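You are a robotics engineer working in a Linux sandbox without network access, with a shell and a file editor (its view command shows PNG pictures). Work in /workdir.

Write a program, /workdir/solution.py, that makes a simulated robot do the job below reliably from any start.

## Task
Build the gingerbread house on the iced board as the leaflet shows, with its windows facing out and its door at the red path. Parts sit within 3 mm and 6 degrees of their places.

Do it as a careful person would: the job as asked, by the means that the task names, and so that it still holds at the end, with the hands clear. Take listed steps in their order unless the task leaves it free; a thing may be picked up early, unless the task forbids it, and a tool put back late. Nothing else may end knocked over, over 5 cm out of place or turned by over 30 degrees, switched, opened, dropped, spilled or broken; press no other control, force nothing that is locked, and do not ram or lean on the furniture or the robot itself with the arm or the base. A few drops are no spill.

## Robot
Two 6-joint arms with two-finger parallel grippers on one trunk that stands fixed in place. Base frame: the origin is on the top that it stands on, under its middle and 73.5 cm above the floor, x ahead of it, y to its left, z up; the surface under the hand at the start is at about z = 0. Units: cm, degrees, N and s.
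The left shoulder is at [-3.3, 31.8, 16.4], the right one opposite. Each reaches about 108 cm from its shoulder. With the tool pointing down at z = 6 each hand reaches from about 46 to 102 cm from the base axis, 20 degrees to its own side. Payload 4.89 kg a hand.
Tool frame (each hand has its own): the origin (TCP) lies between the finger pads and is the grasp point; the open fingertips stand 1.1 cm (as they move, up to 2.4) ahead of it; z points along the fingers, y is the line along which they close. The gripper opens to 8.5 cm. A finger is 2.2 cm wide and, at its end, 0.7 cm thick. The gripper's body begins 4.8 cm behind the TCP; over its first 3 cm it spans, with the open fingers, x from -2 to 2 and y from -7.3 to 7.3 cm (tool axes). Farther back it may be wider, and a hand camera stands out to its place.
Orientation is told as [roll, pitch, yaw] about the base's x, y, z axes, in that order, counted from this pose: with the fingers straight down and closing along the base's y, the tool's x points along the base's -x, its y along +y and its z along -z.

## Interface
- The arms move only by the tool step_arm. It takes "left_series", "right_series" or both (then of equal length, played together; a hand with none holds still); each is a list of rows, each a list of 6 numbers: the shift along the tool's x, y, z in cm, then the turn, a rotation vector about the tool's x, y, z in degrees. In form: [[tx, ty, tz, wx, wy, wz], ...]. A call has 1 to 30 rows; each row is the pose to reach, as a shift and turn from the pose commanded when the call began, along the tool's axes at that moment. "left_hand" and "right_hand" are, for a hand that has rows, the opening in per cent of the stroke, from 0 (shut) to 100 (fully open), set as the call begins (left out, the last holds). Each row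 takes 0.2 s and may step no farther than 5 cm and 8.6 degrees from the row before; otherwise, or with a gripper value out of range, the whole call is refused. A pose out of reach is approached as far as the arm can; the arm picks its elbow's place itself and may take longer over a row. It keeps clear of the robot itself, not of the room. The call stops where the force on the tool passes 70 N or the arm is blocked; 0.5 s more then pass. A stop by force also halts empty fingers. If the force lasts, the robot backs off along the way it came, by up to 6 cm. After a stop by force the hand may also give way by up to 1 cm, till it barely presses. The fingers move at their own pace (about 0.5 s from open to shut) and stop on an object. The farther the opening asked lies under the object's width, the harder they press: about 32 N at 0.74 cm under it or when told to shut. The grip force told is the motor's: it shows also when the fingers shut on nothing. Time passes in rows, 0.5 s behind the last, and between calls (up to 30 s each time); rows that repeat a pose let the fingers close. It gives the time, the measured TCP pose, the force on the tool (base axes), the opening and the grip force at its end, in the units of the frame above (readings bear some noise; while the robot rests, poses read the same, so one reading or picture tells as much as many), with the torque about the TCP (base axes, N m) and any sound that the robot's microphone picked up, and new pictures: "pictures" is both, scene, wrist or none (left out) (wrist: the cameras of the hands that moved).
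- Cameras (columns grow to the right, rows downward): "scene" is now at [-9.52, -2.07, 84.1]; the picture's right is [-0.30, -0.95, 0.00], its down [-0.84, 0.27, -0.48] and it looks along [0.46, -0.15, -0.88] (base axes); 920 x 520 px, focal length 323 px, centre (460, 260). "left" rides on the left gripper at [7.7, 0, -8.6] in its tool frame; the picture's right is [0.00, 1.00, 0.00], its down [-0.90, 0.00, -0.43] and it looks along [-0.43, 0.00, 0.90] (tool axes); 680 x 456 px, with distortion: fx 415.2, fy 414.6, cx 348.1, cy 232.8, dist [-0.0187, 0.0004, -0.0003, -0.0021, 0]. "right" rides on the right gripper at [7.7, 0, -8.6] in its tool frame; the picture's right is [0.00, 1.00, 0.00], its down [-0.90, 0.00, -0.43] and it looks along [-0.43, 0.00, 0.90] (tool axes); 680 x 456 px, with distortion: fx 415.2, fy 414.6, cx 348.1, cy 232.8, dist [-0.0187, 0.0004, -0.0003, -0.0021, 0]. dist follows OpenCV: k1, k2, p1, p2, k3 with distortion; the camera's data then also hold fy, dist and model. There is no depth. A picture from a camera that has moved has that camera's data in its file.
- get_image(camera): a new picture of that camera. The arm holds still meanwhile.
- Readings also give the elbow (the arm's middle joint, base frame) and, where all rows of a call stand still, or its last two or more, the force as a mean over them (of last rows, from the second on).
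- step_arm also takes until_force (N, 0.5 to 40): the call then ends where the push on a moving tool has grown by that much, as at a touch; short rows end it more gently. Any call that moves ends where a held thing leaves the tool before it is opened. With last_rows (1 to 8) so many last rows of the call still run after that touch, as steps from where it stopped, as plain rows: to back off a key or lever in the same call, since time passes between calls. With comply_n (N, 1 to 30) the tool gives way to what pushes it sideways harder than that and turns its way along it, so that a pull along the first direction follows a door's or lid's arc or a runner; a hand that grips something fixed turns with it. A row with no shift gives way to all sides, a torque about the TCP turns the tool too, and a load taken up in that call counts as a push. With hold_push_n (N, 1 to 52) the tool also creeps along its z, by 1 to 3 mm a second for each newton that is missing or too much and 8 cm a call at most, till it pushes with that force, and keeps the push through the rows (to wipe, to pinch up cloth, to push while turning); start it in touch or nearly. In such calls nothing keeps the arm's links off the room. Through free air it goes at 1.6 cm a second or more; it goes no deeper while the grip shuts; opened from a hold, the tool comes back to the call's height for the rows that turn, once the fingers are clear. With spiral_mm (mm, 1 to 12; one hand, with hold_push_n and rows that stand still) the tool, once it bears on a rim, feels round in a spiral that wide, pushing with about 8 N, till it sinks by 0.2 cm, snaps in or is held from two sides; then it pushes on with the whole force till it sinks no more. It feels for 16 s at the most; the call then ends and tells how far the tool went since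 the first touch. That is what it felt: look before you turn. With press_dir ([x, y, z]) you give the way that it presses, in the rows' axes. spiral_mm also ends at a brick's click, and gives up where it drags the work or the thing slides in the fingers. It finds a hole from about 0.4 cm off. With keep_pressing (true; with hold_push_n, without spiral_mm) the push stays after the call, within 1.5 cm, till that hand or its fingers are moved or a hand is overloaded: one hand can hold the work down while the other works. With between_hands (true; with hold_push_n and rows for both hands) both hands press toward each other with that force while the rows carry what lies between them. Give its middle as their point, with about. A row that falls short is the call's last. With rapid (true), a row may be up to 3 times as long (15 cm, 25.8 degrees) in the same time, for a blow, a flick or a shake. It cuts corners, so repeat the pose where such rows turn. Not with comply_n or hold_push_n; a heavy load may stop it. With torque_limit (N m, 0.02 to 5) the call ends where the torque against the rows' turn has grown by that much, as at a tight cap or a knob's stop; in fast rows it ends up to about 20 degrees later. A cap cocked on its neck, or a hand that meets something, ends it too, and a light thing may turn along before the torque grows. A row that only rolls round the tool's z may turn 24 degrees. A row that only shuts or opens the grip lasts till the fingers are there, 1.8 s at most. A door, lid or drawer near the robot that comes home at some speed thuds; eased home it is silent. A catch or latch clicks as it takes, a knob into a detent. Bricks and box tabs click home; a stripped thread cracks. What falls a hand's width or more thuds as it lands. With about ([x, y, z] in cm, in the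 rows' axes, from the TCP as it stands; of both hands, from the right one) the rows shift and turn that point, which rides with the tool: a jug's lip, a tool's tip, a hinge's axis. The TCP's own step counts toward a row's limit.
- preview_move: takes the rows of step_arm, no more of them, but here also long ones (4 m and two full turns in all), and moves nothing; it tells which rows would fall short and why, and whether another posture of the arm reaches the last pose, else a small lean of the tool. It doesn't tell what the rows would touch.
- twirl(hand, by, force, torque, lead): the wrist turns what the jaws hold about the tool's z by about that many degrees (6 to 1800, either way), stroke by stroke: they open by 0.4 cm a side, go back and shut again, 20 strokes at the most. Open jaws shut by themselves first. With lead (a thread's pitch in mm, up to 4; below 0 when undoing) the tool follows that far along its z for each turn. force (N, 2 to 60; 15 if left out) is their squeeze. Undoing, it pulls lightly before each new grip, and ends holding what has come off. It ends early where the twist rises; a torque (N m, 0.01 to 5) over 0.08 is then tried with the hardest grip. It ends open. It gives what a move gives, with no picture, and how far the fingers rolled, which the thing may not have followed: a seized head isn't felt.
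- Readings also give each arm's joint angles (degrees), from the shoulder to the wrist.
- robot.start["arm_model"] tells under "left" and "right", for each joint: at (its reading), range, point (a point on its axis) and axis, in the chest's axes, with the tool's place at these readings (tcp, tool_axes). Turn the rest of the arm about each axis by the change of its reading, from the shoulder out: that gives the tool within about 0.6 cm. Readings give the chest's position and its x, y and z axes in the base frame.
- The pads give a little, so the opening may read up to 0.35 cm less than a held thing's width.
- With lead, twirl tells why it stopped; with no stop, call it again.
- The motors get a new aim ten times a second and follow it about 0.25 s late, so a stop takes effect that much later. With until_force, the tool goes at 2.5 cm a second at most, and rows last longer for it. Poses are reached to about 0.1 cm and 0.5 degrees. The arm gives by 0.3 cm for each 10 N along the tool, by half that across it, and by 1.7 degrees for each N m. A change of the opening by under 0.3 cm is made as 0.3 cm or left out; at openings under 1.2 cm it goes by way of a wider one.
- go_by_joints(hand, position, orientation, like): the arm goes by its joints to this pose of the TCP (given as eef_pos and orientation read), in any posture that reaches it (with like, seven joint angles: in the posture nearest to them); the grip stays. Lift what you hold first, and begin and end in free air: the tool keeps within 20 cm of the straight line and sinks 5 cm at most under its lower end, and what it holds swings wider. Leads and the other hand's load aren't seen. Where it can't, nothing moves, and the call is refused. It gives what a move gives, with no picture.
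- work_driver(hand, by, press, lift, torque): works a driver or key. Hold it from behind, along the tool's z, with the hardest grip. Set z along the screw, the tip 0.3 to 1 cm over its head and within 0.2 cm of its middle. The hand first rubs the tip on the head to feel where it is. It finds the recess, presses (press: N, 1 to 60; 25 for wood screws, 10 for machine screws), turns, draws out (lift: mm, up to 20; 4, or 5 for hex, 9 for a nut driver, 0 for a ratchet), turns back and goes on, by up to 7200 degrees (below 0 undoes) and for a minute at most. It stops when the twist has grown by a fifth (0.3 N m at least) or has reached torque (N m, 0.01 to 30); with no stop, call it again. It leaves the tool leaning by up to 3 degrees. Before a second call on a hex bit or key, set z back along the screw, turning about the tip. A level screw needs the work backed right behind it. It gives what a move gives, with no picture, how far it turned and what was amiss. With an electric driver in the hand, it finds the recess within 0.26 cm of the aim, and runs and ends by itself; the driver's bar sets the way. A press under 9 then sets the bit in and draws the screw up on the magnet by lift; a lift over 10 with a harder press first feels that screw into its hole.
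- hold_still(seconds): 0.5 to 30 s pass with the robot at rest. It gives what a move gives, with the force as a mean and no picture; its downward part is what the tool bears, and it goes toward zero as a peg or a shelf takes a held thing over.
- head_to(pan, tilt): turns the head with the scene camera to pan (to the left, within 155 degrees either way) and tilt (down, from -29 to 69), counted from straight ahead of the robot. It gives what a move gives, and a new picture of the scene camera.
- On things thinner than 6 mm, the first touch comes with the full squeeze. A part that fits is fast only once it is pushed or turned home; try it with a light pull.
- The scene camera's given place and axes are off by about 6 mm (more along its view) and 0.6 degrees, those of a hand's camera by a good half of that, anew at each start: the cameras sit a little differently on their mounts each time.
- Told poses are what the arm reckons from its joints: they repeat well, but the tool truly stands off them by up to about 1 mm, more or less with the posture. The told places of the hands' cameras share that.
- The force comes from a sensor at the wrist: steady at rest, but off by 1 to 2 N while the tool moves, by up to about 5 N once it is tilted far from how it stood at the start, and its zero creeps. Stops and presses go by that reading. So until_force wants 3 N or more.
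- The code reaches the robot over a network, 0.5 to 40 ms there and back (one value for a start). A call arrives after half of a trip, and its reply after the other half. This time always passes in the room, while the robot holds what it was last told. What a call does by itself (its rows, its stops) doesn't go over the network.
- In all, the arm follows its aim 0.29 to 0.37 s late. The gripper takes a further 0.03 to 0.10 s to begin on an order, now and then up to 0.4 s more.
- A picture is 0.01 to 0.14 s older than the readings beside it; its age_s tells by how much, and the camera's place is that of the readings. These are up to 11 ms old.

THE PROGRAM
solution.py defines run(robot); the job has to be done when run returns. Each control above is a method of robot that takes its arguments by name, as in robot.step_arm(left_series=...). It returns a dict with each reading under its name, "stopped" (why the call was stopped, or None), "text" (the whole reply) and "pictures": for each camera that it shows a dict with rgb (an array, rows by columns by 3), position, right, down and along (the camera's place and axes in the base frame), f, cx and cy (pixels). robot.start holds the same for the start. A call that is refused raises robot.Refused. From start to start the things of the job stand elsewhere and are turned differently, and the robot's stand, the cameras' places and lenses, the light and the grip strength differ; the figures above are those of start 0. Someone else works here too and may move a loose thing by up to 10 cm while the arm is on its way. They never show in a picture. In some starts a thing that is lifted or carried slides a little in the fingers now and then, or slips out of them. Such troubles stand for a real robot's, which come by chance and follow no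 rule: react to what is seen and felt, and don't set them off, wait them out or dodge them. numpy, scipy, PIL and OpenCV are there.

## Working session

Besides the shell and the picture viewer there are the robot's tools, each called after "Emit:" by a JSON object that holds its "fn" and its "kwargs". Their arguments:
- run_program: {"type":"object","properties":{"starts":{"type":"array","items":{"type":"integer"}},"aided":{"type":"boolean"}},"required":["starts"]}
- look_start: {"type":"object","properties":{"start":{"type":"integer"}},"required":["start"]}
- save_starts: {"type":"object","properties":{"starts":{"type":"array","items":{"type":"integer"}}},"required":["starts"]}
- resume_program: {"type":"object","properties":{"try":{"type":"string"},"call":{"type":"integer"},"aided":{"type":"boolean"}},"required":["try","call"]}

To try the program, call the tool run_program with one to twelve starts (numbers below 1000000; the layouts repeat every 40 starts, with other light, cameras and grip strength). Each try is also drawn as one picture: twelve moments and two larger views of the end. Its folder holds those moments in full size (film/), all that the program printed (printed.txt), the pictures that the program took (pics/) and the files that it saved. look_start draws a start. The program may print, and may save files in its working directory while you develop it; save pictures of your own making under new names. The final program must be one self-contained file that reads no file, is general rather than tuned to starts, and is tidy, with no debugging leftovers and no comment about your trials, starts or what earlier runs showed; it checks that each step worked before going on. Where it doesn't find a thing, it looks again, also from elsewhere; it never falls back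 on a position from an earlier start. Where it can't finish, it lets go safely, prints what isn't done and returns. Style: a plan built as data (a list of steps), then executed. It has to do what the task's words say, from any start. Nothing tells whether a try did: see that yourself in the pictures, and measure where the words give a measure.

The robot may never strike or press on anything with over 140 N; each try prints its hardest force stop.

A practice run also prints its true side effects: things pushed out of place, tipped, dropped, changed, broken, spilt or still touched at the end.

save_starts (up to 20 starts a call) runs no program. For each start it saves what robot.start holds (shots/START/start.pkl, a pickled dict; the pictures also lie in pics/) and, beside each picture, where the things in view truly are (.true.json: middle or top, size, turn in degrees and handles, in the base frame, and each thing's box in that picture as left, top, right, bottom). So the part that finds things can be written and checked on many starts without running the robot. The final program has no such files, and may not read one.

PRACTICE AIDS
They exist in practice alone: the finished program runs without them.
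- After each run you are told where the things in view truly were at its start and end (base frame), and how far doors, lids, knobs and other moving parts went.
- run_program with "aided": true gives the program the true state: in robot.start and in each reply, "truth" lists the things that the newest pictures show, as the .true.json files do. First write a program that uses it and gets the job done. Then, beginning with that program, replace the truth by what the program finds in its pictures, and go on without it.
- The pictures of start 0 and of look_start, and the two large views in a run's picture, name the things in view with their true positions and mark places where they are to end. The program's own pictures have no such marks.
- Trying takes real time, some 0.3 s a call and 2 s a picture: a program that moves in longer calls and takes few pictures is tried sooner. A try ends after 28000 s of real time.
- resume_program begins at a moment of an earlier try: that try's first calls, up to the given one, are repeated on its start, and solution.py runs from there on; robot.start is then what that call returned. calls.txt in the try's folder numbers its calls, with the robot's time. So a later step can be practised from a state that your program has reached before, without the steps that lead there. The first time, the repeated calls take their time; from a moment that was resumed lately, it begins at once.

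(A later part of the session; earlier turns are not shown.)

```bash
cd /workdir && cat src/d_motion.py src/e_plan.py
```

```text
# ------------------------------------------------------- arms and free space

JOINT_LIMITS = np.array([[-170, -95, 14, -66, 12, -175], [170, 112, 159, 273, 168, 175]])
PARKED = {"left": (0, -15, 90, 75, 90, 0), "right": (-160, -10, 90, 80, 90, 0)}
STROKE = 8.48
CEILING = 50                        # the tool keeps under the head
MAST = np.vstack([np.linspace((0, 0, 10, 2.2), (-16, 0, 80, 2.2), 30), np.linspace((-10, 0, 9, 2), (5.5, 0, 9, 2), 9),
                  [(0, 0, 0, 4.8), (0, 0, 4, 4.3)]])
GRIPPER_BODY = np.array([(0, y, -7, 2.1) for y in (-2.2, 0, 2.2)] + [(0, 0, -12.5, 4.3), (0, 0, -17, 4.6)]
                        + [(-4.1, y, z, 1.8) for y in (-0.7, 0.7) for z in (-9.6, -11.3)]
                        + [(5.2, 0, -11.5, 1), (7.9, 0, -10, 2)])


def hand_balls(width):
    """Balls (x, y, z, radius) in the tool's frame that hold the gripper and its camera."""
    tip, pad = fingertip(width), width / 2
    top = [np.interp(width, [0, 2.1, 4.2, 8.5], values) for values in ([5.8, 6.15, 6.4, 6.5], [-6.35, -6.95, -7.5, -8.9])]
    finger = [(x, pad + 0.35, tip - back, 0.37) for x in (-0.74, 0.74) for back in (0.37, 1.2, 2.4)]
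    finger += [(0, pad + 0.7, tip - back, 0.7) for back in (1.2, 2.4, 3.6)]
    finger += [(x, *knuckle, 0.65) for x in (-1.2, 0, 1.2) for knuckle in np.linspace((pad + 2.75, tip - 5), top, 6)]
    return np.vstack([finger, np.multiply(finger, [1, -1, 1, 1]), GRIPPER_BODY])


def load_balls(shape, place):
    """Balls in the tool's frame over a held thing."""
    points = [apply(place @ frame, list(product(*(np.linspace(a, b, int((b - a) / 3) + 2) for a, b in zip(low, high)))))
              for low, high, frame in shape.blocks]
    return np.c_[np.vstack(points), np.full(sum(map(len, points)), 0.1)]


def carried(tools, balls):
    """Balls of the tool's frame in the base frame, for each pose of the tool."""
    places = balls[:, :3] @ tools[:, :3, :3].transpose(0, 2, 1) + tools[:, None, :3, 3]
    return np.concatenate([places, np.broadcast_to(balls[:, 3:], (*places.shape[:2], 1))], 2)


def ball_gap(balls, others):
    """For each pose, the least gap between two sets of balls."""
    first, second = balls[..., :3], np.swapaxes(others[..., :3], -1, -2)
    squares = (first ** 2).sum(-1)[..., None] - 2 * first @ second + (second ** 2).sum(-2)[..., None, :]
    return (np.sqrt(np.abs(squares)) - balls[..., 3:] - others[..., None, :, 3]).min((1, 2))


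def block_gap(balls, blocks):
    """For each pose, the least gap between balls and any of the blocks, each in its own measure; at most 9."""
    gap = np.minimum(4 * (balls[..., 2] - balls[..., 3]).min(1), 9)        # the table may be grazed
    bounds = list(product(*zip((balls[..., :3] - balls[..., 3:]).min((0, 1)), (balls[..., :3] + balls[..., 3:]).max((0, 1)))))
    for low, high, frame, measure in blocks:
        back = inverse(frame)
        points = apply(back, bounds)
        if np.maximum(low - points.max(0), points.min(0) - high).max() > measure * gap.max():
            continue
        gap = np.minimum(gap, (block_distance(apply(back, balls[..., :3]), low, high) - balls[..., 3]).min(1) / measure)
    return gap


def span(change):
    """How large a change of the joint angles is; the outer joints count for less."""
    return np.abs(change * np.array([1, 1, 1, 0.6, 0.5, 0.3])).max(-1)


class Linkage:
    """One arm's geometry, with the elbow up."""

    def __init__(self, side):
        self.sign = 1 if side == "right" else -1
        self.shoulder = np.array([6, -42 * self.sign, 16.39])

    def chain(self, joints):
        """For rows of joint angles: the tool's poses, the sideways axis, the elbow and the wrist's joints."""
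        swing, lift, bend, nod, lean, roll = np.radians(np.atleast_2d(joints)).T[..., None]
        ahead = np.cos(swing) * X + self.sign * np.sin(swing) * Y
        aside = self.sign * np.cross(Z, ahead)
        pitch = lift + bend - nod
        out = ahead * np.cos(pitch) - Z * np.sin(pitch)
        tool_z = aside * np.cos(lean) - (Z * np.cos(pitch) + ahead * np.sin(pitch)) * np.sin(lean)
        tool_x = -out * np.cos(roll) - self.sign * np.cross(tool_z, out) * np.sin(roll)
        elbow = self.shoulder + 42.5 * (ahead * np.sin(lift) + Z * np.cos(lift))
        first = elbow + 39.2 * (ahead * np.sin(lift + bend) + Z * np.cos(lift + bend))
        second = first + 13.4 * aside
        third = second + 10 * out
        tools = np.tile(np.eye(4), (len(out), 1, 1))
        tools[:, :3] = np.stack([tool_x, np.cross(tool_z, tool_x), tool_z, third + 24.2 * tool_z], 2)
        return tools, aside, elbow, first, second, third

    def joints(self, tools):
        """The joint angles for poses of the tool; not a number where a pose is out of reach."""
        tools = np.reshape(tools, (-1, 4, 4))
        tool_x, tool_z = tools[:, :3, 0], tools[:, :3, 2]
        wrist = tools[:, :3, 3] - 24.2 * tool_z - self.shoulder
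        with np.errstate(invalid="ignore"):
            swing = self.sign * np.arctan2(wrist[:, 1], wrist[:, 0]) - np.arcsin(13.4 / np.hypot(*wrist.T[:2]))
            swing = (swing + np.pi) % (2 * np.pi) - np.pi
            ahead = np.cos(swing)[:, None] * X + self.sign * np.sin(swing)[:, None] * Y
            lean = np.arccos(np.clip(self.sign * (np.cross(Z, ahead) * tool_z).sum(1), -1, 1))
            pitch = np.arctan2(-(tool_z * ahead).sum(1), -tool_z[:, 2])
            out = ahead * np.cos(pitch)[:, None] - Z * np.sin(pitch)[:, None]
            far, high = ((wrist - 10 * out) * ahead).sum(1), (wrist - 10 * out)[:, 2]
            bend = np.arccos((far ** 2 + high ** 2 - 42.5 ** 2 - 39.2 ** 2) / (2 * 42.5 * 39.2))
            lift = np.arctan2(far, high) - np.arctan2(39.2 * np.sin(bend), 42.5 + 39.2 * np.cos(bend))
            roll = np.arctan2(-self.sign * (np.cross(tool_z, out) * tool_x).sum(1), -(out * tool_x).sum(1))
        return np.degrees([swing, lift, bend, lift + bend - pitch, lean, roll]).T

    def balls(self, joints):
        """The tool's poses, and balls over the arm: base and upper arm, forearm, wrist."""
        tools, aside, elbow, first, second, third = self.chain(joints)

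        def limb(start, end, radius, count):
            places = np.linspace(start, end, count, axis=1)
            return np.concatenate([places, np.full((*places.shape[:2], 1), radius)], 2)

        shoulder = np.broadcast_to(self.shoulder, elbow.shape)
        upper = [limb(shoulder - 14 * Z, shoulder + Z, 6.8, 4), limb(shoulder + 5 * aside, shoulder + 15 * aside, 6.5, 3),
                 limb(shoulder + 13.8 * aside, elbow + 13.8 * aside, 5.5, 10), limb(elbow + 15 * aside, elbow, 6.3, 4)]
        wrist = [limb(first - aside, second, 4.4, 5), limb(second, third, 4.4, 3),
                 limb(third - tools[:, :3, 2], third + 4 * tools[:, :3, 2], 4.4, 2)]
        return tools, np.hstack(upper), limb(elbow + 0.7 * aside, first + 0.7 * aside, 4.4, 10), np.hstack(wrist)


class Space:
    """Tells how freely one arm stands among blocks and the rest of the robot."""

    def __init__(self, linkage, blocks, rest):
        self.linkage, self.blocks, self.rest = linkage, blocks, rest

    def gap(self, joints, width, load=None):
        """For each row of joint angles, the room left round the hand; links and joints keep a reserve."""
        joints = np.atleast_2d(joints)
        gaps = np.minimum(joints - JOINT_LIMITS[0], JOINT_LIMITS[1] - joints).min(1) / 3 - 0.7
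        gaps[np.isnan(gaps)] = -99
        good = gaps > 0
        if good.any():
            tools, upper, fore, wrist = self.linkage.balls(joints[good])
            hand = carried(tools, hand_balls(width) if load is None else np.vstack([hand_balls(width), load]))
            links = np.hstack([upper[:, 10:], fore, wrist])
            off_axis = np.hypot(*(wrist[:, 7, :2] - self.linkage.shoulder[:2]).T)
            gaps[good] = np.min([gaps[good], block_gap(hand, self.blocks), block_gap(links, self.blocks) - 1,
                                 CEILING - tools[:, 2, 3], 2 * (off_axis - 15.5),
                                 ball_gap(np.hstack([upper[:, 5:], fore, wrist, hand]), self.rest) - 1.4,
                                 ball_gap(np.hstack([wrist, hand]), upper[:, :15]) - 2.3,
                                 ball_gap(hand, fore) - 2.3], axis=0)
        return gaps

    def route(self, start, goal, width, load=None, trail=()):
        """Joint angles to pass on a free way: straight, over things, back along the trail or round them; else None."""
        ends = np.array([start, goal])
        room = self.gap(ends, width, load)

        def passable(first, last, clearance=1.8):
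            """The way has to keep well clear, less so just at its ends."""
            joints = np.linspace(first, last, int(span(last - first) / 1.2) + 2)
            wanted = np.minimum((room + 0.1 * span(joints[:, None] - ends)).min(1) - 0.15, clearance)
            return all((self.gap(joints[some], width, load) >= wanted[some]).all()
                       for some in (slice(None, None, 7), slice(None)))

        tools, chance = self.linkage.chain(ends)[0], np.random.default_rng(0)
        ways = [[start, goal]]
        for height in tools[:, 2, 3].min() + np.array([3, 6, 10, 15, 22, 30, 38]):
            over = self.linkage.joints([shift(z=max(height - tool[2, 3], 0)) @ tool for tool in tools])
            ways += [] if np.isnan(over).any() else [[start, *over, goal]]
        for clearance, way in [*product((3.2, 1.8), ways), *[(0.5, [start, *trail[::-1], goal])] * (len(trail) > 0)]:
            if all(passable(*leg, clearance) for leg in zip(way, way[1:])):
                return way
        trees = [[[start]], [[goal]]]           # ways that grow from both ends till they meet
        for index in range(500):
            own, opposite = trees[index % 2], trees[1 - index % 2]
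            way = own[chance.integers(len(own)) * (index % 6 > 1)]
            new = way[-1] + chance.uniform(5, 30) * chance.normal([0, -0.3, 0, -0.2, 0, 0], 0.7)
            if passable(way[-1], new):
                own.append(way + [new])
                for rest in sorted(opposite, key=lambda rest: span(rest[-1] - new))[:3]:
                    if passable(new, rest[-1]):
                        return (own[-1] + rest[::-1])[::1 - 2 * (index % 2)]
        return None


class Arm:
    """Moves one arm and takes its camera's pictures."""

    def __init__(self, link, side):
        self.link, self.side, self.linkage = link, side, Linkage(side)
        self.latest = Picture(link.robot.start["pictures"][side])
        self.mount = inverse(self.tool) @ self.latest.camera
        self.calibrated = False
        self.trail = []                     # the joint angles by which it came to watch the other hand
        self.table = (0, None)              # the most table that a picture has shown, and its tone

    def reading(self, name):
        return np.array(self.link.state[f"{self.side}_{name}"], float)

    @property
    def tool(self):
        turned = Rotation.from_euler("xyz", self.reading("orientation"), degrees=True)
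        return pose(self.reading("eef_pos"), turned.as_matrix() @ DOWN)

    pose = tool                             # as the holder of a part

    @property
    def joints(self):
        joints = self.linkage.joints(self.tool)[0]
        return np.delete(self.reading("joint angles"), 2) if np.isnan(joints).any() else joints

    @property
    def width(self):
        return float(self.reading("grip_width"))

    def body(self, joints):
        tools, *links = self.linkage.balls(joints)
        return np.hstack([*links, carried(tools, hand_balls(self.width))])[0]

    def cover(self):
        """The arm as it hides things from the other hand's camera."""
        balls = np.vstack([self.linkage.balls(self.joints)[3][0], carried(self.tool[None], GRIPPER_BODY)[0]])
        return [(finger_solids(self.width), self.tool), ([Ball(None, ball[3], ball[:3]) for ball in balls], np.eye(4))]

    def follow(self, poses, width=None, look=False, **options):
        """Plays poses of the tool, one a row; tells whether it got through them."""
        poses = list(poses) + [poses[-1]] * (2 if look else 0)
        if width is not None:
            options[f"{self.side}_hand"] = float(np.clip(100 * width / STROKE, 0, 100))
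        while poses:
            back, rows = inverse(self.tool), []
            while poses and len(rows) < 30 and (not rows or np.linalg.norm(rows[-1][3:]) < 140):
                rows.append(to_row(back @ poses.pop(0)).tolist())
            options["pictures"] = "wrist" if look and not poses else "none"
            reply = self.link.call("step_arm", **{f"{self.side}_series": rows}, **options)
            if reply["stopped"] or "out of reach" in reply["text"]:
                return False
        return True

    def line(self, goal, step=4.0, start=None):
        start = self.tool if start is None else start
        row = to_row(inverse(start) @ goal)
        count = int(max(np.linalg.norm(row[:3]) / step, np.linalg.norm(row[3:]) / min(7, 4 * step))) + 1
        return [start @ from_row(row * (i + 1) / count) for i in range(count)]

    def sweep(self, stations, step=4.2):
        """Poses of the tool as the joints go evenly from station to station."""
        poses = []
        for first, last in zip(stations, stations[1:]):
            tools = self.linkage.chain(np.linspace(first, last, 40))[0]
            steps = np.array([apart(a, b) for a, b in zip(tools, tools[1:])]) / [step, 1.7 * step]
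            effort = np.r_[0, np.maximum(steps.max(1), np.abs(last - first).max() / 39 / 9 + 1e-9).cumsum()]
            shares = np.interp(np.linspace(0, effort[-1], int(effort[-1]) + 2)[1:], effort, np.linspace(0, 1, 40))
            poses += list(self.linkage.chain(first + np.r_[shares, 1][:, None] * (last - first))[0])
        return poses

    def grip(self, width, look=False):
        self.follow([self.tool] * 2, width, look)

    def holds(self, grip):
        return self.reading("finger_force") >= 0.3 * grip.hold

    def back_off(self, distance):
        self.follow(self.line(self.tool @ shift(z=-distance), 1.5), look=True)

    def picture(self):
        """What the hand's camera shows now."""
        if self.side not in self.link.state["pictures"]:
            self.link.call("step_arm", **{f"{self.side}_series": [[0.0] * 6] * 2}, pictures="wrist")
        self.latest = Picture(self.link.state["pictures"][self.side])
        self.table = max((self.latest.table, self.latest.tint), self.table, key=lambda seen: seen[0])
        self.latest.tint = self.table[1]
        return self.view_from(self.tool)

    def view_from(self, tool):
        """The latest picture as if it were taken with the tool there."""
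        picture = copy(self.latest)
        picture.arm, picture.tool, picture.camera = self, tool, tool @ self.mount
        picture.cover = [(finger_solids(self.width), tool)]
        return picture


class Link:
    """The robot and its latest reply."""

    def __init__(self, robot):
        self.robot, self.state = robot, robot.start

    def call(self, control, **arguments):
        try:
            self.state = getattr(self.robot, control)(**arguments)
        except self.robot.Refused as refusal:
            raise Setback(f"the robot refused a move: {refusal}")
        return self.state


# ------------------------------------------------------------------ the plan

PINCH = 1.35                        # how far ahead of the TCP the pads take a part
TILTS = (0, 15, -15, 30, -30, 45, -45)


@dataclass(eq=False)
class Grip:
    """How hard the fingers take a part. These parts are brittle: the openings keep the squeeze light."""
    width: float                    # of the part, between the fingers
    squeezes: tuple                 # how far under that the fingers are sent, the gentlest first
    hold: float = 3.0               # the grip force that is enough
    flat: bool = True               # the pads square the part up
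    blind: bool = False             # the hand's own camera cannot tell how the part sits between them

    @property
    def opening(self):
        return min(self.width + 2, STROKE)

    @property
    def play(self):
        """In which of the tool's three shifts and three turns the part can sit askew between the pads."""
        return np.array([1, 0, 1, not self.flat, 1, not self.flat], float)


@dataclass(eq=False)
class Grasp:
    grip: Grip
    place: np.ndarray               # the tool's pose in the part's frame
    cost: float


@dataclass(eq=False)
class Kind:
    """How one kind of part is held."""
    name: str
    shape: Shape
    grasps: list                    # those with which it can be set in
    rescues: list                   # further ones, for when it has fallen
    rest: np.ndarray = None         # how it lies on the table, if it comes loose


@dataclass(eq=False)
class Step:
    name: str
    kind: Kind
    seats: list                     # poses on the board, any of which will do
    depth: float                    # how far it slides in, along its own z
    layer: int                      # later layers lock it in


def from_above(grip, pinches, yaws, tilts, floor=-9.0, frame=np.eye(4)):
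    """Grasps with the fingertips above the floor; early pinches and the first tilt cost least."""
    grasps = []
    for (rank, pinch), yaw, tilt in product(enumerate(pinches), yaws, tilts):
        lowest = 1.1 * (np.cos(np.radians(tilt)) + abs(np.sin(np.radians(tilt))))
        place = frame @ shift(*pinch[:2], max(pinch[2], floor + lowest)) @ turn(Z, yaw) @ pose(axes=DOWN)
        grasps.append(Grasp(grip, place @ turn(Y, tilt) @ shift(z=-PINCH), 0.4 * rank + abs(tilt - tilts[0]) / 15))
    return grasps


def by_faces(shape):
    """Grasps of a plate by its faces, from all round its rim."""
    solid, grasps = shape.solids[0], []
    for angle, aside in product(range(0, 360, 30), (0, -3.3, 3.3)):
        outside = pose(solid.middle) @ turn(Z, angle) @ turn(X, 90) @ shift(aside, 0, -20)
        rays = [solid.hit(apply(outside, (x, 0, 0)), outside[None, :3, 2])[0] for x in (-0.6, 0, 0.6)]
        if np.ptp(np.minimum(rays, 99)) < 1.5 and max(rays) < 99:
            grasps += [Grasp(FACES, solid.frame @ outside @ shift(z=max(rays) + 0.6 - PINCH) @ turn(Z, yaw), 1)
                       for yaw in (0, 180)]
    return grasps


def by_edges(width, middles):
    """Grasps of a plate by two edges, from either face. Each middle has z across the plate and y between the edges."""
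    grip = Grip(width, (0.25, 0.4, 0.55, 0.7), 6)
    return [Grasp(grip, middle @ turn(X, face) @ turn(Z, yaw) @ turn(Y, tilt)
                  @ shift(z=depth - fingertip(width) - 1.1 * abs(np.sin(np.radians(tilt)))),
                  2 - 2 * depth + abs(tilt) / 4 + 0.5 * np.abs(middle[:2, 3]).sum())
            for middle, face, yaw, tilt, depth
            in product(middles, (0, 180), (0, 180), (0, 8, -8, 16, -16), (0.05, 0.2, 0.9))]


def plate_kind(name, shape, pinches, edges):
    return Kind(name, shape, from_above(FACES, pinches, (0, 180), TILTS), edges + by_faces(shape))


def across(height):
    """On an upright plate's middle line, with y from side to side."""
    return shift(z=height) @ UPRIGHT @ turn(Z, 90)


def turns(place, step):
    return [place @ turn(Z, yaw) for yaw in range(0, 360, step)]


FACES = Grip(0.6, (0.14, 0.18), blind=True)
KNOBS = Grip(1.64, (0.32, 0.4), 4, flat=False)
WAFER_SIDES = Grip(2.2, (0.08, 0.1, 0.12, 0.14, 0.16, 0.18), 1.2)
CHIMNEY_SIDES = Grip(2.0, (0.14, 0.17), 2)
CANDY = Grip(2.2, (0.45, 0.7), 7, flat=False, blind=True)
STICK_SIDES = Grip(0.44, (0.14, 0.2))
LYING = shift(z=1.1) @ turn(X, 95)
ON_ITS_SIDE = [shift(z=0.75) @ turn(Y, angle) for angle in (90, -90)]
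BY_TABS = by_edges(1.2, [slope_frame(side) @ pose(1.25 * Z, np.c_[Z, X, Y]) for side in (1, -1)])

WALLS = plate_kind("wall", WALL, [(0, 0, 4.9), (0, 0, 5.5), (2, 0, 4.9), (-2, 0, 4.9)],
                   by_edges(6.0, [shift(x, 0, 3) @ UPRIGHT for x in (-4.8, -2.3, 0, 2.3, 4.8)]))
BACKS = plate_kind("window gable", WINDOW_GABLE, [(0, 0, 7.2), (0, 0, 7.9)], by_edges(0.6, [across(10.7)]) + BY_TABS)
FRONTS = plate_kind("door gable", DOOR_GABLE, [(0, 0, 6.8), (0, 0, 7.6), (0, 0, 8.4)],
                    by_edges(0.6, [across(10.5)]) + BY_TABS)
TREES = plate_kind("tree", TREE, [(0, 0, 4.6), (0, 0, 3.8)],
                   by_edges(1.6, [across(0.05)]) + by_edges(4.2, [across(1.6)]) + by_edges(3.35, [across(3.15)]))
ROOFS = Kind("roof", ROOF,
             [replace(grasp, cost=grasp.cost + abs(grasp.place[1, 1]))
              for grasp in from_above(KNOBS, [(KNOB, 0, 1.85)], range(0, 360, 15), TILTS[:5], 0.75)],
             by_edges(6.8, [shift(0, y, 0.3) @ turn(Z, 90) for y in (-4.7, -2.4, 2.4, 4.7)]) + by_faces(ROOF), shift())
WAFERS = Kind("wafer", WAFER,
              from_above(WAFER_SIDES, [(0, y, 1.35) for y in (0, 1.5, -1.5, 3, -3)], (90, -90), TILTS + (60, -60), 0.25),
              from_above(WAFER_SIDES, [(0, y, 1.35) for y in (4.8, -4.8)], (90, -90), (45, -45, 60, -60, 72, -72), 0.25)
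              + from_above(WAFER_SIDES, [(0, y, 1.35) for y in (0, 3, -3)], (90, -90), TILTS, 0.25, shift(z=1.5) @ turn(Y, 180))
              + [grasp for grip in [replace(WAFER_SIDES, width=1.5)] for frame in ON_ITS_SIDE
                 for grasp in from_above(grip, [(0, y, 0.3) for y in (4, -4)], (90, -90), TILTS, frame=frame)], shift())
CHIMNEYS = Kind("chimney", CHIMNEY, from_above(CHIMNEY_SIDES, [(0, 0, 1.95)], range(0, 360, 90), TILTS),
                from_above(CHIMNEY_SIDES, [(0, 0, 1.3)], range(0, 360, 90), (90, -90, 60, -60, 120, -120, 150, -150, 180)),
                shift())
ACROSS_STICK = (-90, 90, -120, -60, 60, 120)
LOLLIPOPS = Kind("lollipop", LOLLIPOP,
                 from_above(CANDY, [(0, 0, 1.7)], ACROSS_STICK[:1], (50, 60, 40, 30), frame=inverse(LYING))
                 + from_above(CANDY, [(0, 0, 1.7)], ACROSS_STICK, TILTS[:5], frame=inverse(LYING)),
                 from_above(CANDY, [(0, 0, 1.7)], ACROSS_STICK, TILTS + (60, -60, 72, -72), frame=inverse(LYING))
                 + from_above(STICK_SIDES, [(0, y, z) for z in (0.65, 0.92) for y in (3.0, 3.5, 4.0)], (90, -90),
                              TILTS[:5], frame=turn(X, -90)), LYING)

GROUND = shift(z=FLOOR)
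PLAN = [
    Step("left wall", WALLS, [GROUND @ shift(x=-3.6) @ turn(Z, -90)], 0.7, 0),
    Step("right wall", WALLS, [GROUND @ shift(x=3.6) @ turn(Z, 90)], 0.7, 0),
    Step("window gable", BACKS, [GROUND @ shift(y=4) @ turn(Z, 180)], 6.0, 1),
    Step("door gable", FRONTS, [GROUND @ shift(y=-4)], 6.0, 1),
    Step("left roof", ROOFS, [GROUND @ slope_frame(-1) @ shift(x=-KNOB)], 1.0, 2),
    Step("right roof", ROOFS, [GROUND @ slope_frame(1) @ shift(x=-KNOB)], 1.0, 2),
    Step("ridge wafer", WAFERS, turns(GROUND @ shift(z=9.55), 180), 2.75, 3),
    Step("chimney", CHIMNEYS, [GROUND @ shift(0, 4, 11.05)], 1.25, 4),
    Step("left tree", TREES, turns(GROUND @ shift(-9, -4.5), 180), 0.7, 4),
    Step("right tree", TREES, turns(GROUND @ shift(9, 3), 180), 0.7, 4),
    Step("lollipop", LOLLIPOPS, turns(GROUND @ shift(8.5, -5.8, STICK), 15), 0.7, 4),
]

# What the racks hold, and where.
SLOTS = {
    PLATE_RACK: [(kind, shift(0, y, 0.4)) for kind, y in zip((WALLS, WALLS, FRONTS, BACKS), (-9, -3, 3, 9))],
    TREE_RACK: [(TREES, shift(x, 0, 0.4)) for x in (0, -6.8)],
}
SLOT_DEPTH = 1.2
TOLERANCE = (0.24, 4.5)             # how far off a part may look, and still count as in its place

# Where the arms do not go before the bench has been seen.
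UNSEEN_ROOM = [((-200, 52.5, 0), (200, 99, 200)), ((62, -200, 0), (99, 200, 200)),
               ((10, -200, 0), (62, 200, 15)), ((34, -200, 0), (62, 200, 28))]

# The bench as counted from the plate rack: the room's walls, the other set and its leaflet, and the kit's area.
KEEP_OUT = [((-200, -150, 0), (-86, 60, 200)), ((-200, 37, 0), (200, 60, 200)),
            ((-86, -22, 0), (-15, 37, 14.5)), ((-86, 13, 0), (-20, 37, 28))]
UNSEEN_LEAFLET = ((-20, 8, 0), (70, 37, 28))
KIT_AREA = ((-12, -42), (62, 34))
```

```bash
cd /workdir && cat src/f_site.py src/g_scout.py
```

```text
# ------------------------------------------------------------------ the site

@dataclass(eq=False)
class Thing:
    """A thing on the site, or a place for one."""
    shape: Shape
    place: np.ndarray               # its pose, counted from its holder's if it has one
    holder: object = None           # a rack, the board or an arm
    kind: Kind = None
    depth: float = 0.0              # how far it sticks in its holder
    askew: bool = False             # it may lie or lean in any way
    pictures: list = field(default_factory=list)        # that show it where it is
    lost: bool = False              # it has fallen somewhere near its pose
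    step: Step = None               # the step that it has fulfilled
    grasp: Grasp = None             # by which it is held

    @property
    def pose(self):
        return self.place if self.holder is None else self.holder.pose @ self.place

    @property
    def middle(self):
        return apply(self.pose, corners(self.shape)).mean(0)

    @property
    def way_out(self):
        return self.pose[:3, 2] if self.depth else Z

    def around(self, reach):
        return Region(pose(self.middle), (-reach, -reach), (reach, reach))

    def at(self, place, holder=None, depth=0.0):
        """A place for this thing."""
        return Thing(self.shape, place, holder, self.kind, depth)

    def go(self, spot):
        self.place, self.holder, self.depth = spot.place, spot.holder, spot.depth
        self.askew, self.pictures, self.lost = spot.askew, [], False

    def mislay(self):
        self.go(self.at(self.pose))
        self.lost, self.step = True, None

    def put(self, place):
        self.place = place if self.holder is None else inverse(self.holder.pose) @ place

    def offset(self, place):
        """How far its middle lies from where this pose would have it, and by what angle it is turned."""
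        angle = apart(self.pose, place)[1]
        if self.shape is LOLLIPOP:
            angle = np.degrees(np.arccos(min(self.pose[:3, 2] @ place[:3, 2], 1)))
        return np.array([np.linalg.norm(apply(place @ inverse(self.pose), self.middle) - self.middle), angle])


def levelled(place):
    """The lollipop looks alike all round its stick: the same pose, with its x axis level."""
    level = unit(np.cross(Z, place[:3, 2]))
    return pose(place[:3, 3], np.c_[level, np.cross(place[:3, 2], level), place[:3, 2]])


class Site:
    """What is known of the things on the table."""

    def __init__(self):
        self.things, self.bench = [], None

    def all(self, shape):
        return [thing for thing in self.things if thing.shape is shape]

    def on(self, holder):
        return [thing for thing in self.things if thing.holder is holder]

    def whole(self, thing):
        return loaded(thing.shape, [(part.shape, part.place) for part in self.on(thing)])

    def scene(self, but=None):
        return [(thing.shape.solids, thing.pose) for thing in self.things
                if not thing.lost and (but is None or but not in (thing, thing.holder))]

    def blocks(self, but=None):
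        """The room that the other things take, with a reserve round those whose place is less sure."""
        blocks = []
        for thing in self.things:
            if thing is not but:
                loose = thing.holder is None and thing.kind is not None
                reserve, measure = (0.6, 2.0) if thing.shape is LEAFLET else (2 if thing.lost else 0.2 * loose, 1.0)
                blocks += [(low - reserve, high + reserve, thing.pose @ frame, measure)
                           for low, high, frame in thing.shape.blocks]
        return blocks

    def keep_out(self):
        if self.bench is None:
            return [(np.array(low), np.array(high), np.eye(4), 1.0) for low, high in UNSEEN_ROOM]
        boxes = KEEP_OUT if self.all(LEAFLET) else KEEP_OUT + [UNSEEN_LEAFLET]
        return [(np.array(low), np.array(high), self.bench, 1.0) for low, high in boxes]

    def area(self):
        return Region(self.bench, *KIT_AREA)

    def rests(self, shape):
        """The poses, at the origin, in which a thing may stand or lie on the table."""
        if shape is LEAFLET:
            return [turn(Z, heading(self.bench) + yaw) for yaw in (0, -15, 15)]
        rest = next((step.kind.rest for step in PLAN if step.kind.shape is shape), np.eye(4))
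        return [turn(Z, yaw) @ rest for yaw in np.arange(0, shape.period, 20)]

    def missing(self):
        """The shapes still to be found, the large ones first."""
        wanted = [PLATE_RACK, BOARD, LEAFLET, TREE_RACK]
        wanted += [step.kind.shape for step in PLAN if step.kind.rest is not None]
        for thing in self.things:
            if thing.shape in wanted:
                wanted.remove(thing.shape)
        return wanted

    def spot(self, picture, shape, region):
        """The likeliest thing of this shape that is not yet known, and how well the picture bears it out."""
        whole = loaded(shape, [(kind.shape, slot) for kind, slot in SLOTS.get(shape, [])])
        place, mark = identify(picture, whole, self.rests(shape), region, self.scene())
        kind = next((step.kind for step in PLAN if step.kind.shape is shape), None)
        return Thing(shape, place, kind=kind, pictures=[picture]), mark

    def add(self, thing):
        self.things += [thing] + [Thing(kind.shape, slot, thing, kind, SLOT_DEPTH)
                                  for kind, slot in SLOTS.get(thing.shape, [])]

    def exposed(self):
        """The parts that are set and that no other locks in."""
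        done = [thing for thing in self.things if thing.step is not None]
        return [part for part in done if part.step.layer == max(other.step.layer for other in done)]

    def seats(self, step):
        return [Thing(step.kind.shape, seat, self.all(BOARD)[0], step.kind, step.depth) for seat in step.seats]

    def undone(self):
        return [step for step in PLAN if all(thing.step is not step for thing in self.things)]

    def slots(self, part):
        """The free places in the racks for this part."""
        return [part.at(slot, rack, SLOT_DEPTH) for rack in self.things for kind, slot in SLOTS.get(rack.shape, [])
                if kind is part.kind
                and all(apart(slot, other.place)[0] > 1 for other in self.on(rack) if other is not part)]

    def measure(self, pictures, thing, doubt, slacks, start=None, pivot=None):
        """The thing's pose as the pictures show it near where it should be, and the share of its borders found."""
        start, best = thing.pose if start is None else start, (None, -1)
        for slack in slacks:
            place, fit = fit_pose(self.whole(thing), pictures, start, doubt, slack, self.scene(thing), pivot)
            best = (place, fit.share) if fit.share > best[1] + 0.05 else best
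            if best[1] > 0.65:
                break
        return best

    def aligned(self, picture, holder):
        """The picture, with its camera's place set right by where it shows the board or rack."""
        seen, share = self.measure([picture], holder, (0.15, 0.15, 0.12, 0.15, 0.15, 0.3), (0.3,))
        picture = copy(picture)
        if share > 0.42:
            picture.camera = holder.pose @ inverse(seen) @ picture.camera
        return picture

    def sits(self, pictures, part):
        """Whether the pictures show the part where it was left."""
        foot = pose(apply(part.pose, corners(part.shape)[:, 2].min() * Z))
        if part.shape is LOLLIPOP:
            place, share = trace(part.shape, pictures, part.pose, foot, (0, 0, 0.35, 14, 14, 0), self.scene(part))
        else:
            place, share = self.measure(pictures, part, (0.12, 0.12, 0.3, 4, 4, 2), (0.4, 1.0), pivot=foot)
            each = [self.measure([picture], part, np.repeat([0.03, 0.3], 3), (0.1,), place)[1] for picture in pictures]
            share = min(share, sorted(each)[-2:][0] + 0.1)
        return len(pictures) > 1 and share > 0.55 and (part.offset(place) < TOLERANCE).all()

    def refind(self, picture, thing):
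        """Follows a thing that stands or lies on the table to where the picture shows it; tells whether it does."""
        rest = np.eye(4) if thing.kind is None else thing.kind.rest
        level = shift(*thing.pose[:2, 3]) @ turn(Z, heading(thing.pose @ inverse(rest))) @ rest
        tilt = 5 if thing.shape is LOLLIPOP else 0.2
        place, share = self.measure([picture], thing, (0.4, 0.4, 0.06, tilt, tilt, 3), (0.25, 0.6, 1.4), level)
        if share < 0.45:
            place, mark = identify(picture, self.whole(thing), self.rests(thing.shape), thing.around(13), self.scene(thing))
            if mark < 0.38:
                return False
        thing.place = levelled(self.stick([picture], thing, place)[0]) if thing.shape is LOLLIPOP else place
        return True

    def stick(self, pictures, lollipop, place):
        """Sets the lollipop's pose right by the edges of its stick, which hardly shows by its colour."""
        return trace(LOLLIPOP, pictures, place, place, (0.11, 0.11, 0.11, 18, 18, 0), self.scene(lollipop))

    def seek(self, pictures, part):
        """The likeliest pose of a part that may lie in any way, and from 0 to 1 how well the pictures bear it out."""
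        scene = self.scene(part)
        spots = self.slots(part) + [self.seats(step)[0] for step in self.undone() if step.kind is part.kind]
        hints = [part.pose] + [spot.pose for spot in spots if part.offset(spot.pose)[0] < 9]
        found = [vouch(pictures, part.shape, place, scene) for place in hints]
        if max(mark for _, mark in found) < 0.6:
            solid = [(low, high, thing.pose @ frame) for thing in self.things for low, high, frame in thing.shape.blocks
                     if thing is not part and not thing.lost]
            views = [Surprise(picture, scene, self.area()) for picture in pictures]
            found += [vouch(pictures, part.shape, place, scene)
                      for place in guesses(views, part.shape, Clearance(part.middle, solid))]
        place, mark = max(found, key=lambda pair: pair[1])
        return self.stick(pictures, part, place)[0] if part.shape is LOLLIPOP else place, mark


# -------------------------------------------------------- getting about, looking

class Scout:
    """Moves the arms about the site, one at a time, and finds what is on it."""

    def __init__(self, robot):
        self.link, self.site = Link(robot), Site()
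        self.arms = [Arm(self.link, side) for side in ("left", "right")]

    @property
    def board(self):
        return self.site.all(BOARD)[0]

    def other(self, arm):
        return self.arms[arm is self.arms[0]]

    def load(self, arm):
        return next(iter(self.site.on(arm)), None)

    def space(self, arm, but=None, parked=True):
        """The arm's room, with the other arm parked or where it is."""
        other = self.other(arm)
        body = other.body(PARKED[other.side] if parked else other.joints) + [0, 0, 0, 1]
        body[:7, 3] += 0.3                  # the robot itself keeps well off its bases
        return Space(arm.linkage, self.site.keep_out() + self.site.blocks(but), np.vstack([MAST, body]))

    def drive(self, arm, joints, width=None, look=False, space=None):
        """Moves the arm by a free way, which it gives; the fingers go to the given opening where they have room."""
        part = self.load(arm)
        load = None if part is None else load_balls(part.shape, part.place)
        space, change = space or self.space(arm, part, parked=False), width is not None and abs(width - arm.width) > 0.3
        if change and space.gap(arm.joints, width)[0] > 1:
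            arm.grip(width)
            change = False
        way = space.route(arm.joints, joints, arm.width, load, arm.trail)
        if way is None:
            raise Setback(f"found no free way for the {arm.side} arm")
        arm.trail = []
        if not arm.follow(arm.sweep(way), look=look and not change):
            raise Setback(f"the {arm.side} arm was stopped on its way")
        if change:
            arm.grip(width, look)
        return way

    def park(self, arm):
        if np.abs(arm.joints - PARKED[arm.side]).max() > 3 and self.load(arm) is None:
            self.drive(arm, np.array(PARKED[arm.side], float))

    def make_room(self, arm):
        """Parks the other arm; if this one is in its way, this one goes first."""
        try:
            self.park(self.other(arm))
        except Setback:
            if self.load(arm) is None:
                self.park(arm)
            else:
                homeward = unit((arm.linkage.shoulder - arm.tool[:3, 3]) * [1, 1, 0])
                self.drive(arm, arm.linkage.joints(pose(12 * homeward + 10 * Z) @ arm.tool)[0])
            self.park(self.other(arm))

    def travel(self, arm, tool, width=None):
        """Brings the tool there, with the other arm out of the way, and takes a picture."""
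        self.make_room(arm)
        self.drive(arm, arm.linkage.joints(tool)[0], width, look=True)
        return arm.picture()

    def effort(self, arm, joints):
        """About how long it takes to get there, in tens of seconds."""
        other = self.other(arm)
        return (span(joints - arm.joints) + span(other.joints - PARKED[other.side])) / 200

    def views(self, arm, spots, distance, tilts=(0, -20, 20), space=None):
        """(effort, tool) for the free poses from which the arm's camera has one of the spots in its middle."""
        aim = pose(-apply(arm.mount, distance * Z))
        tools = np.array([pose(spot) @ turn(Z, yaw) @ pose(axes=DOWN) @ turn(Y, tilt) @ aim
                          for spot, yaw, tilt in product(spots, range(0, 360, 30), tilts)])
        joints = arm.linkage.joints(tools)
        free = (space or self.space(arm)).gap(joints, STROKE) > 2
        return list(zip(self.effort(arm, joints[free]), tools[free]))

    def sees(self, arm, tool, points, but=None):
        """Which of the points the camera would show, past the things and the robot."""
        camera, other = tool @ arm.mount, self.other(arm)
        ahead = apply(inverse(camera), points)
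        seen = (np.abs(ahead[:, 0]) < 0.7 * ahead[:, 2]) & (np.abs(ahead[:, 1] / ahead[:, 2] + 0.15) < 0.3)
        if seen.any():
            sight = np.linspace(points[seen], np.broadcast_to(camera[:3, 3], points[seen].shape), 12, axis=1)[:, 1:-3]
            sight = np.concatenate([sight, np.zeros((*sight.shape[:2], 1))], 2)
            limbs = [limb[0] for limb in arm.linkage.balls(arm.linkage.joints(tool))[1:3]]
            robot = np.vstack([MAST, other.body(PARKED[other.side]), *limbs])
            seen[seen] = (ball_gap(sight, robot) > 1) & (block_gap(sight, self.site.blocks(but)) > 0)
        return seen

    def look_at(self, thing, distance, tilts=(0, -20, 20)):
        """A picture of the thing from the handiest place that shows it, else None."""
        return next(iter(self.look_round(thing, apply(thing.pose, thing.shape.spot), distance, tilts, 1)), None)

    def look_round(self, thing, spot, distance, tilts, count):
        """Pictures of a spot, from directions that differ as much as the room allows."""
        options, chosen = [], []
        for farther in (1, 1.3, 1.7):
            options += [(effort + 4 * farther, arm, tool) for arm in self.arms if self.load(arm) is None
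                        for effort, tool in self.views(arm, [spot], farther * distance, tilts)
                        if self.sees(arm, tool, spot[None] + 2 * Z, thing)[0]]
            if len(options) >= 4 * count - 3:
                break
        sides = [unit((tool @ arm.mount)[:3, 3] - spot) for _, arm, tool in options]
        for _ in range(min(count, len(options))):
            chosen.append(max(set(range(len(options))) - set(chosen), key=lambda index: min(
                [8 * np.linalg.norm(sides[index] - sides[old]) for old in chosen], default=0) - options[index][0]))
        return [self.travel(*options[index][1:], STROKE)
                for index in sorted(chosen, key=lambda index: options[index][1] is not options[chosen[0]][1])]

    def confirm(self, thing, distance, tilts=(0, -20, 20)):
        """Takes a better look at what may be a thing; gives it with its new mark."""
        picture = self.look_at(thing, distance, tilts)
        return (thing, 0.0) if picture is None else self.site.spot(picture, thing.shape, thing.around(14))

    def relocate(self, thing):
        """Looks from farther off for a thing that is not where it was."""
        picture = self.look_at(thing, 34)
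        if picture is None or not self.site.refind(picture, thing):
            thing.lost = thing.kind is not None
            raise Setback("something is not where it was")

    def retrieve(self, part):
        """Finds a part that has fallen or gone: by looking round its last place, then round anything unexplained."""
        for spot in chain([part.middle], self.leads(part)):
            part.put(pose(spot - part.middle) @ part.pose)
            pictures = self.look_round(part, np.r_[spot[:2], np.clip(spot[2] - 2, 1, 8)], 30, (5, -15, -30), 4)
            place, mark = self.site.seek(pictures, part) if pictures else (None, 0)
            if mark > 0.3:
                return self.note(part, place, pictures)
        raise Setback(f"did not find the {part.kind.name}")

    def leads(self, part):
        """Spots of the kit's area where pictures show the part's colours and nothing known explains them."""
        tried = []
        for picture in self.scout(self.site.area(), 6):
            spots = picture.on_level(Surprise(picture, self.site.scene(), self.site.area()).patches(part.shape), 1.5)
            spots = spots[::len(spots) // 500 + 1]
            for old in tried:
                spots = spots[np.linalg.norm(spots - old, axis=1) > 7]
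            crowd = (np.linalg.norm(spots[:, None] - spots, axis=2) < 3).sum(1)
            if crowd.max(initial=0) > 20:
                tried.append(spots[crowd.argmax()])
                yield tried[-1]

    def note(self, part, place, pictures):
        """Takes down where a part is seen: in its seat, in a rack, lying as it came, or askew."""
        part.go(Thing(part.shape, place, askew=True))
        part.pictures = pictures
        spots = [(spot, step) for step in self.site.undone() if step.kind is part.kind for spot in self.site.seats(step)]
        for spot, step in spots + [(spot, None) for spot in self.site.slots(part)]:
            if (part.offset(spot.pose) < TOLERANCE).all():
                part.go(spot)
                part.step = step
                return
            if (part.offset(spot.pose) < (spot.depth + 0.8, 16)).all():
                part.depth = spot.depth
        if part.shape is LOLLIPOP and not part.depth:
            part.place = levelled(place)

    def scout(self, region, count=9):
        """Pictures of the region, each of what has been seen least so far."""
        cells = region.grid(4, 1.0)
        worth = np.ones(len(cells))
        for _ in range(count):
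            options = [(effort, arm, tool) for arm in self.arms
                       for effort, tool in self.views(arm, region.grid(12), 42)]
            options = options[::len(options) // 150 + 1]
            if not options:
                return
            seen = [self.sees(arm, tool, cells) for _, arm, tool in options]
            best = np.argmax([worth[shown].sum() / (2 + option[0]) for shown, option in zip(seen, options)])
            worth[seen[best]] *= 0.1
            yield self.travel(*options[best][1:], STROKE)

    def find_bench(self):
        """Clears the head's view and finds the plate rack, from which the bench is laid out."""
        for arm in self.arms:
            arm.follow(arm.line(shift(z=max(0, 42 - arm.tool[2, 3])) @ arm.tool))
        for arm in self.arms:
            self.park(arm)
        ahead = Region(np.eye(4), (10, -70), (62, 45))
        overviews = (Picture(self.link.call("head_to", pan=pan, tilt=tilt)["pictures"]["scene"])
                     for pan, tilt in ((-25, 58), (10, 50), (-55, 50)))
        for picture in chain(overviews, self.scout(ahead)):
            rack, mark = self.site.spot(picture, PLATE_RACK, ahead)
            if mark > 0.3:
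                self.site.bench = rack.pose
                rack, mark = self.confirm(rack, 40, (0, -20))
            self.site.bench = None
            if mark > 0.38:
                self.site.bench = pose(rack.pose[:3, 3] * [1, 1, 0]) @ turn(Z, heading(rack.pose))
                return self.site.add(rack)
        raise Setback("found no rack with the walls and gables")

    def take_stock(self):
        """Looks over the kit's area till everything is found."""
        pictures = self.scout(self.site.area())
        while self.site.missing():
            picture = next(pictures, None)
            if picture is None:
                raise Setback("did not find all of the kit")
            for shape in self.site.missing():
                thing, mark = self.site.spot(picture, shape, self.site.area())
                if 0.2 < mark < 0.45 and BOARD not in self.site.missing():
                    thing, mark = self.confirm(thing, *((48, (-20, -35)) if shape is LEAFLET else (26,)))
                    mark += 0.07
                if mark >= 0.45:
                    self.site.add(thing)

    def calibrate(self, arm):
        """Finds how the camera truly sits on the hand, from varied views of the board or the plate rack."""
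        for model in (self.board, self.site.all(PLATE_RACK)[0]):
            spots = apply(model.pose, np.c_[rectangle(4.5, 3.5), np.full(4, 2)])
            options = [tool for _, tool in sorted(self.views(arm, spots, 24), key=lambda view: view[0])]
            if len(options) >= 12:
                break
        else:
            return
        tools = options[:1]
        while len(tools) < 6:
            tools.append(max(options, key=lambda tool: min(np.dot(apart(tool, old), [4, 1]) for old in tools)))
        tools.sort(key=lambda tool: arm.linkage.joints(tool)[0, 5] * np.sign(-arm.joints[5]))
        pictures = [self.travel(arm, tool, STROKE) for tool in tools]
        if model is self.board:
            model.place = max((model.place, model.place @ turn(Z, 180)), key=partial(path_shown, pictures))
        flat = pose(model.pose[:3, 3] * [1, 1, 0]) @ turn(Z, heading(model.pose))
        fit = fit_views(self.site.whole(model), pictures,
                        lambda row: [(flat @ from_row(row[:6]), each.tool @ arm.mount @ from_row(row[6:]))
                                     for each in pictures],
                        (1, 1, 0.06, 0.1, 0.1, 3, 0.4, 0.4, 0.4, 0.5, 0.5, 0.5), 1.2, self.site.scene(model))
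        if fit.share < 0.5:
            self.relocate(model)
            raise Setback("the views of the board disagree")
        model.place, arm.mount = flat @ from_row(fit.values[:6]), arm.mount @ from_row(fit.values[6:])
        arm.calibrated = True
        for thing in self.site.on(None):
            for picture in thing.pictures:
                if picture.arm is arm and thing is not model:
                    picture.camera = picture.tool @ arm.mount
                    self.site.refind(picture, thing)

    def prepare(self):
        """Makes sure that the bench and the kit are known and that the cameras are calibrated."""
        if self.site.bench is None:
            self.find_bench()
        self.take_stock()
        for arm in sorted(self.arms, key=lambda arm: self.effort(arm, arm.joints)):
            if not arm.calibrated:
                self.calibrate(arm)
        lost = [part for part in self.site.things if part.lost]
        for part in lost:
            self.retrieve(part)
        if any(part.step is None for part in lost):         # it may have struck others as it fell
            self.inspect()

    def inspect(self):
        """Looks round the house, and more closely at any part that does not seem to sit right any more."""
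        parts = self.site.exposed()
        pictures = self.look_round(self.board, apply(self.board.pose, 5 * Z), 30, (-15, -30), 4) if parts else []
        for picture in pictures[:1]:
            self.site.refind(picture, self.board)
        pictures = [self.site.aligned(picture, self.board) for picture in pictures]
        for part in parts:
            if not self.site.sits(pictures, part):
                part.mislay()
                self.retrieve(part)
```

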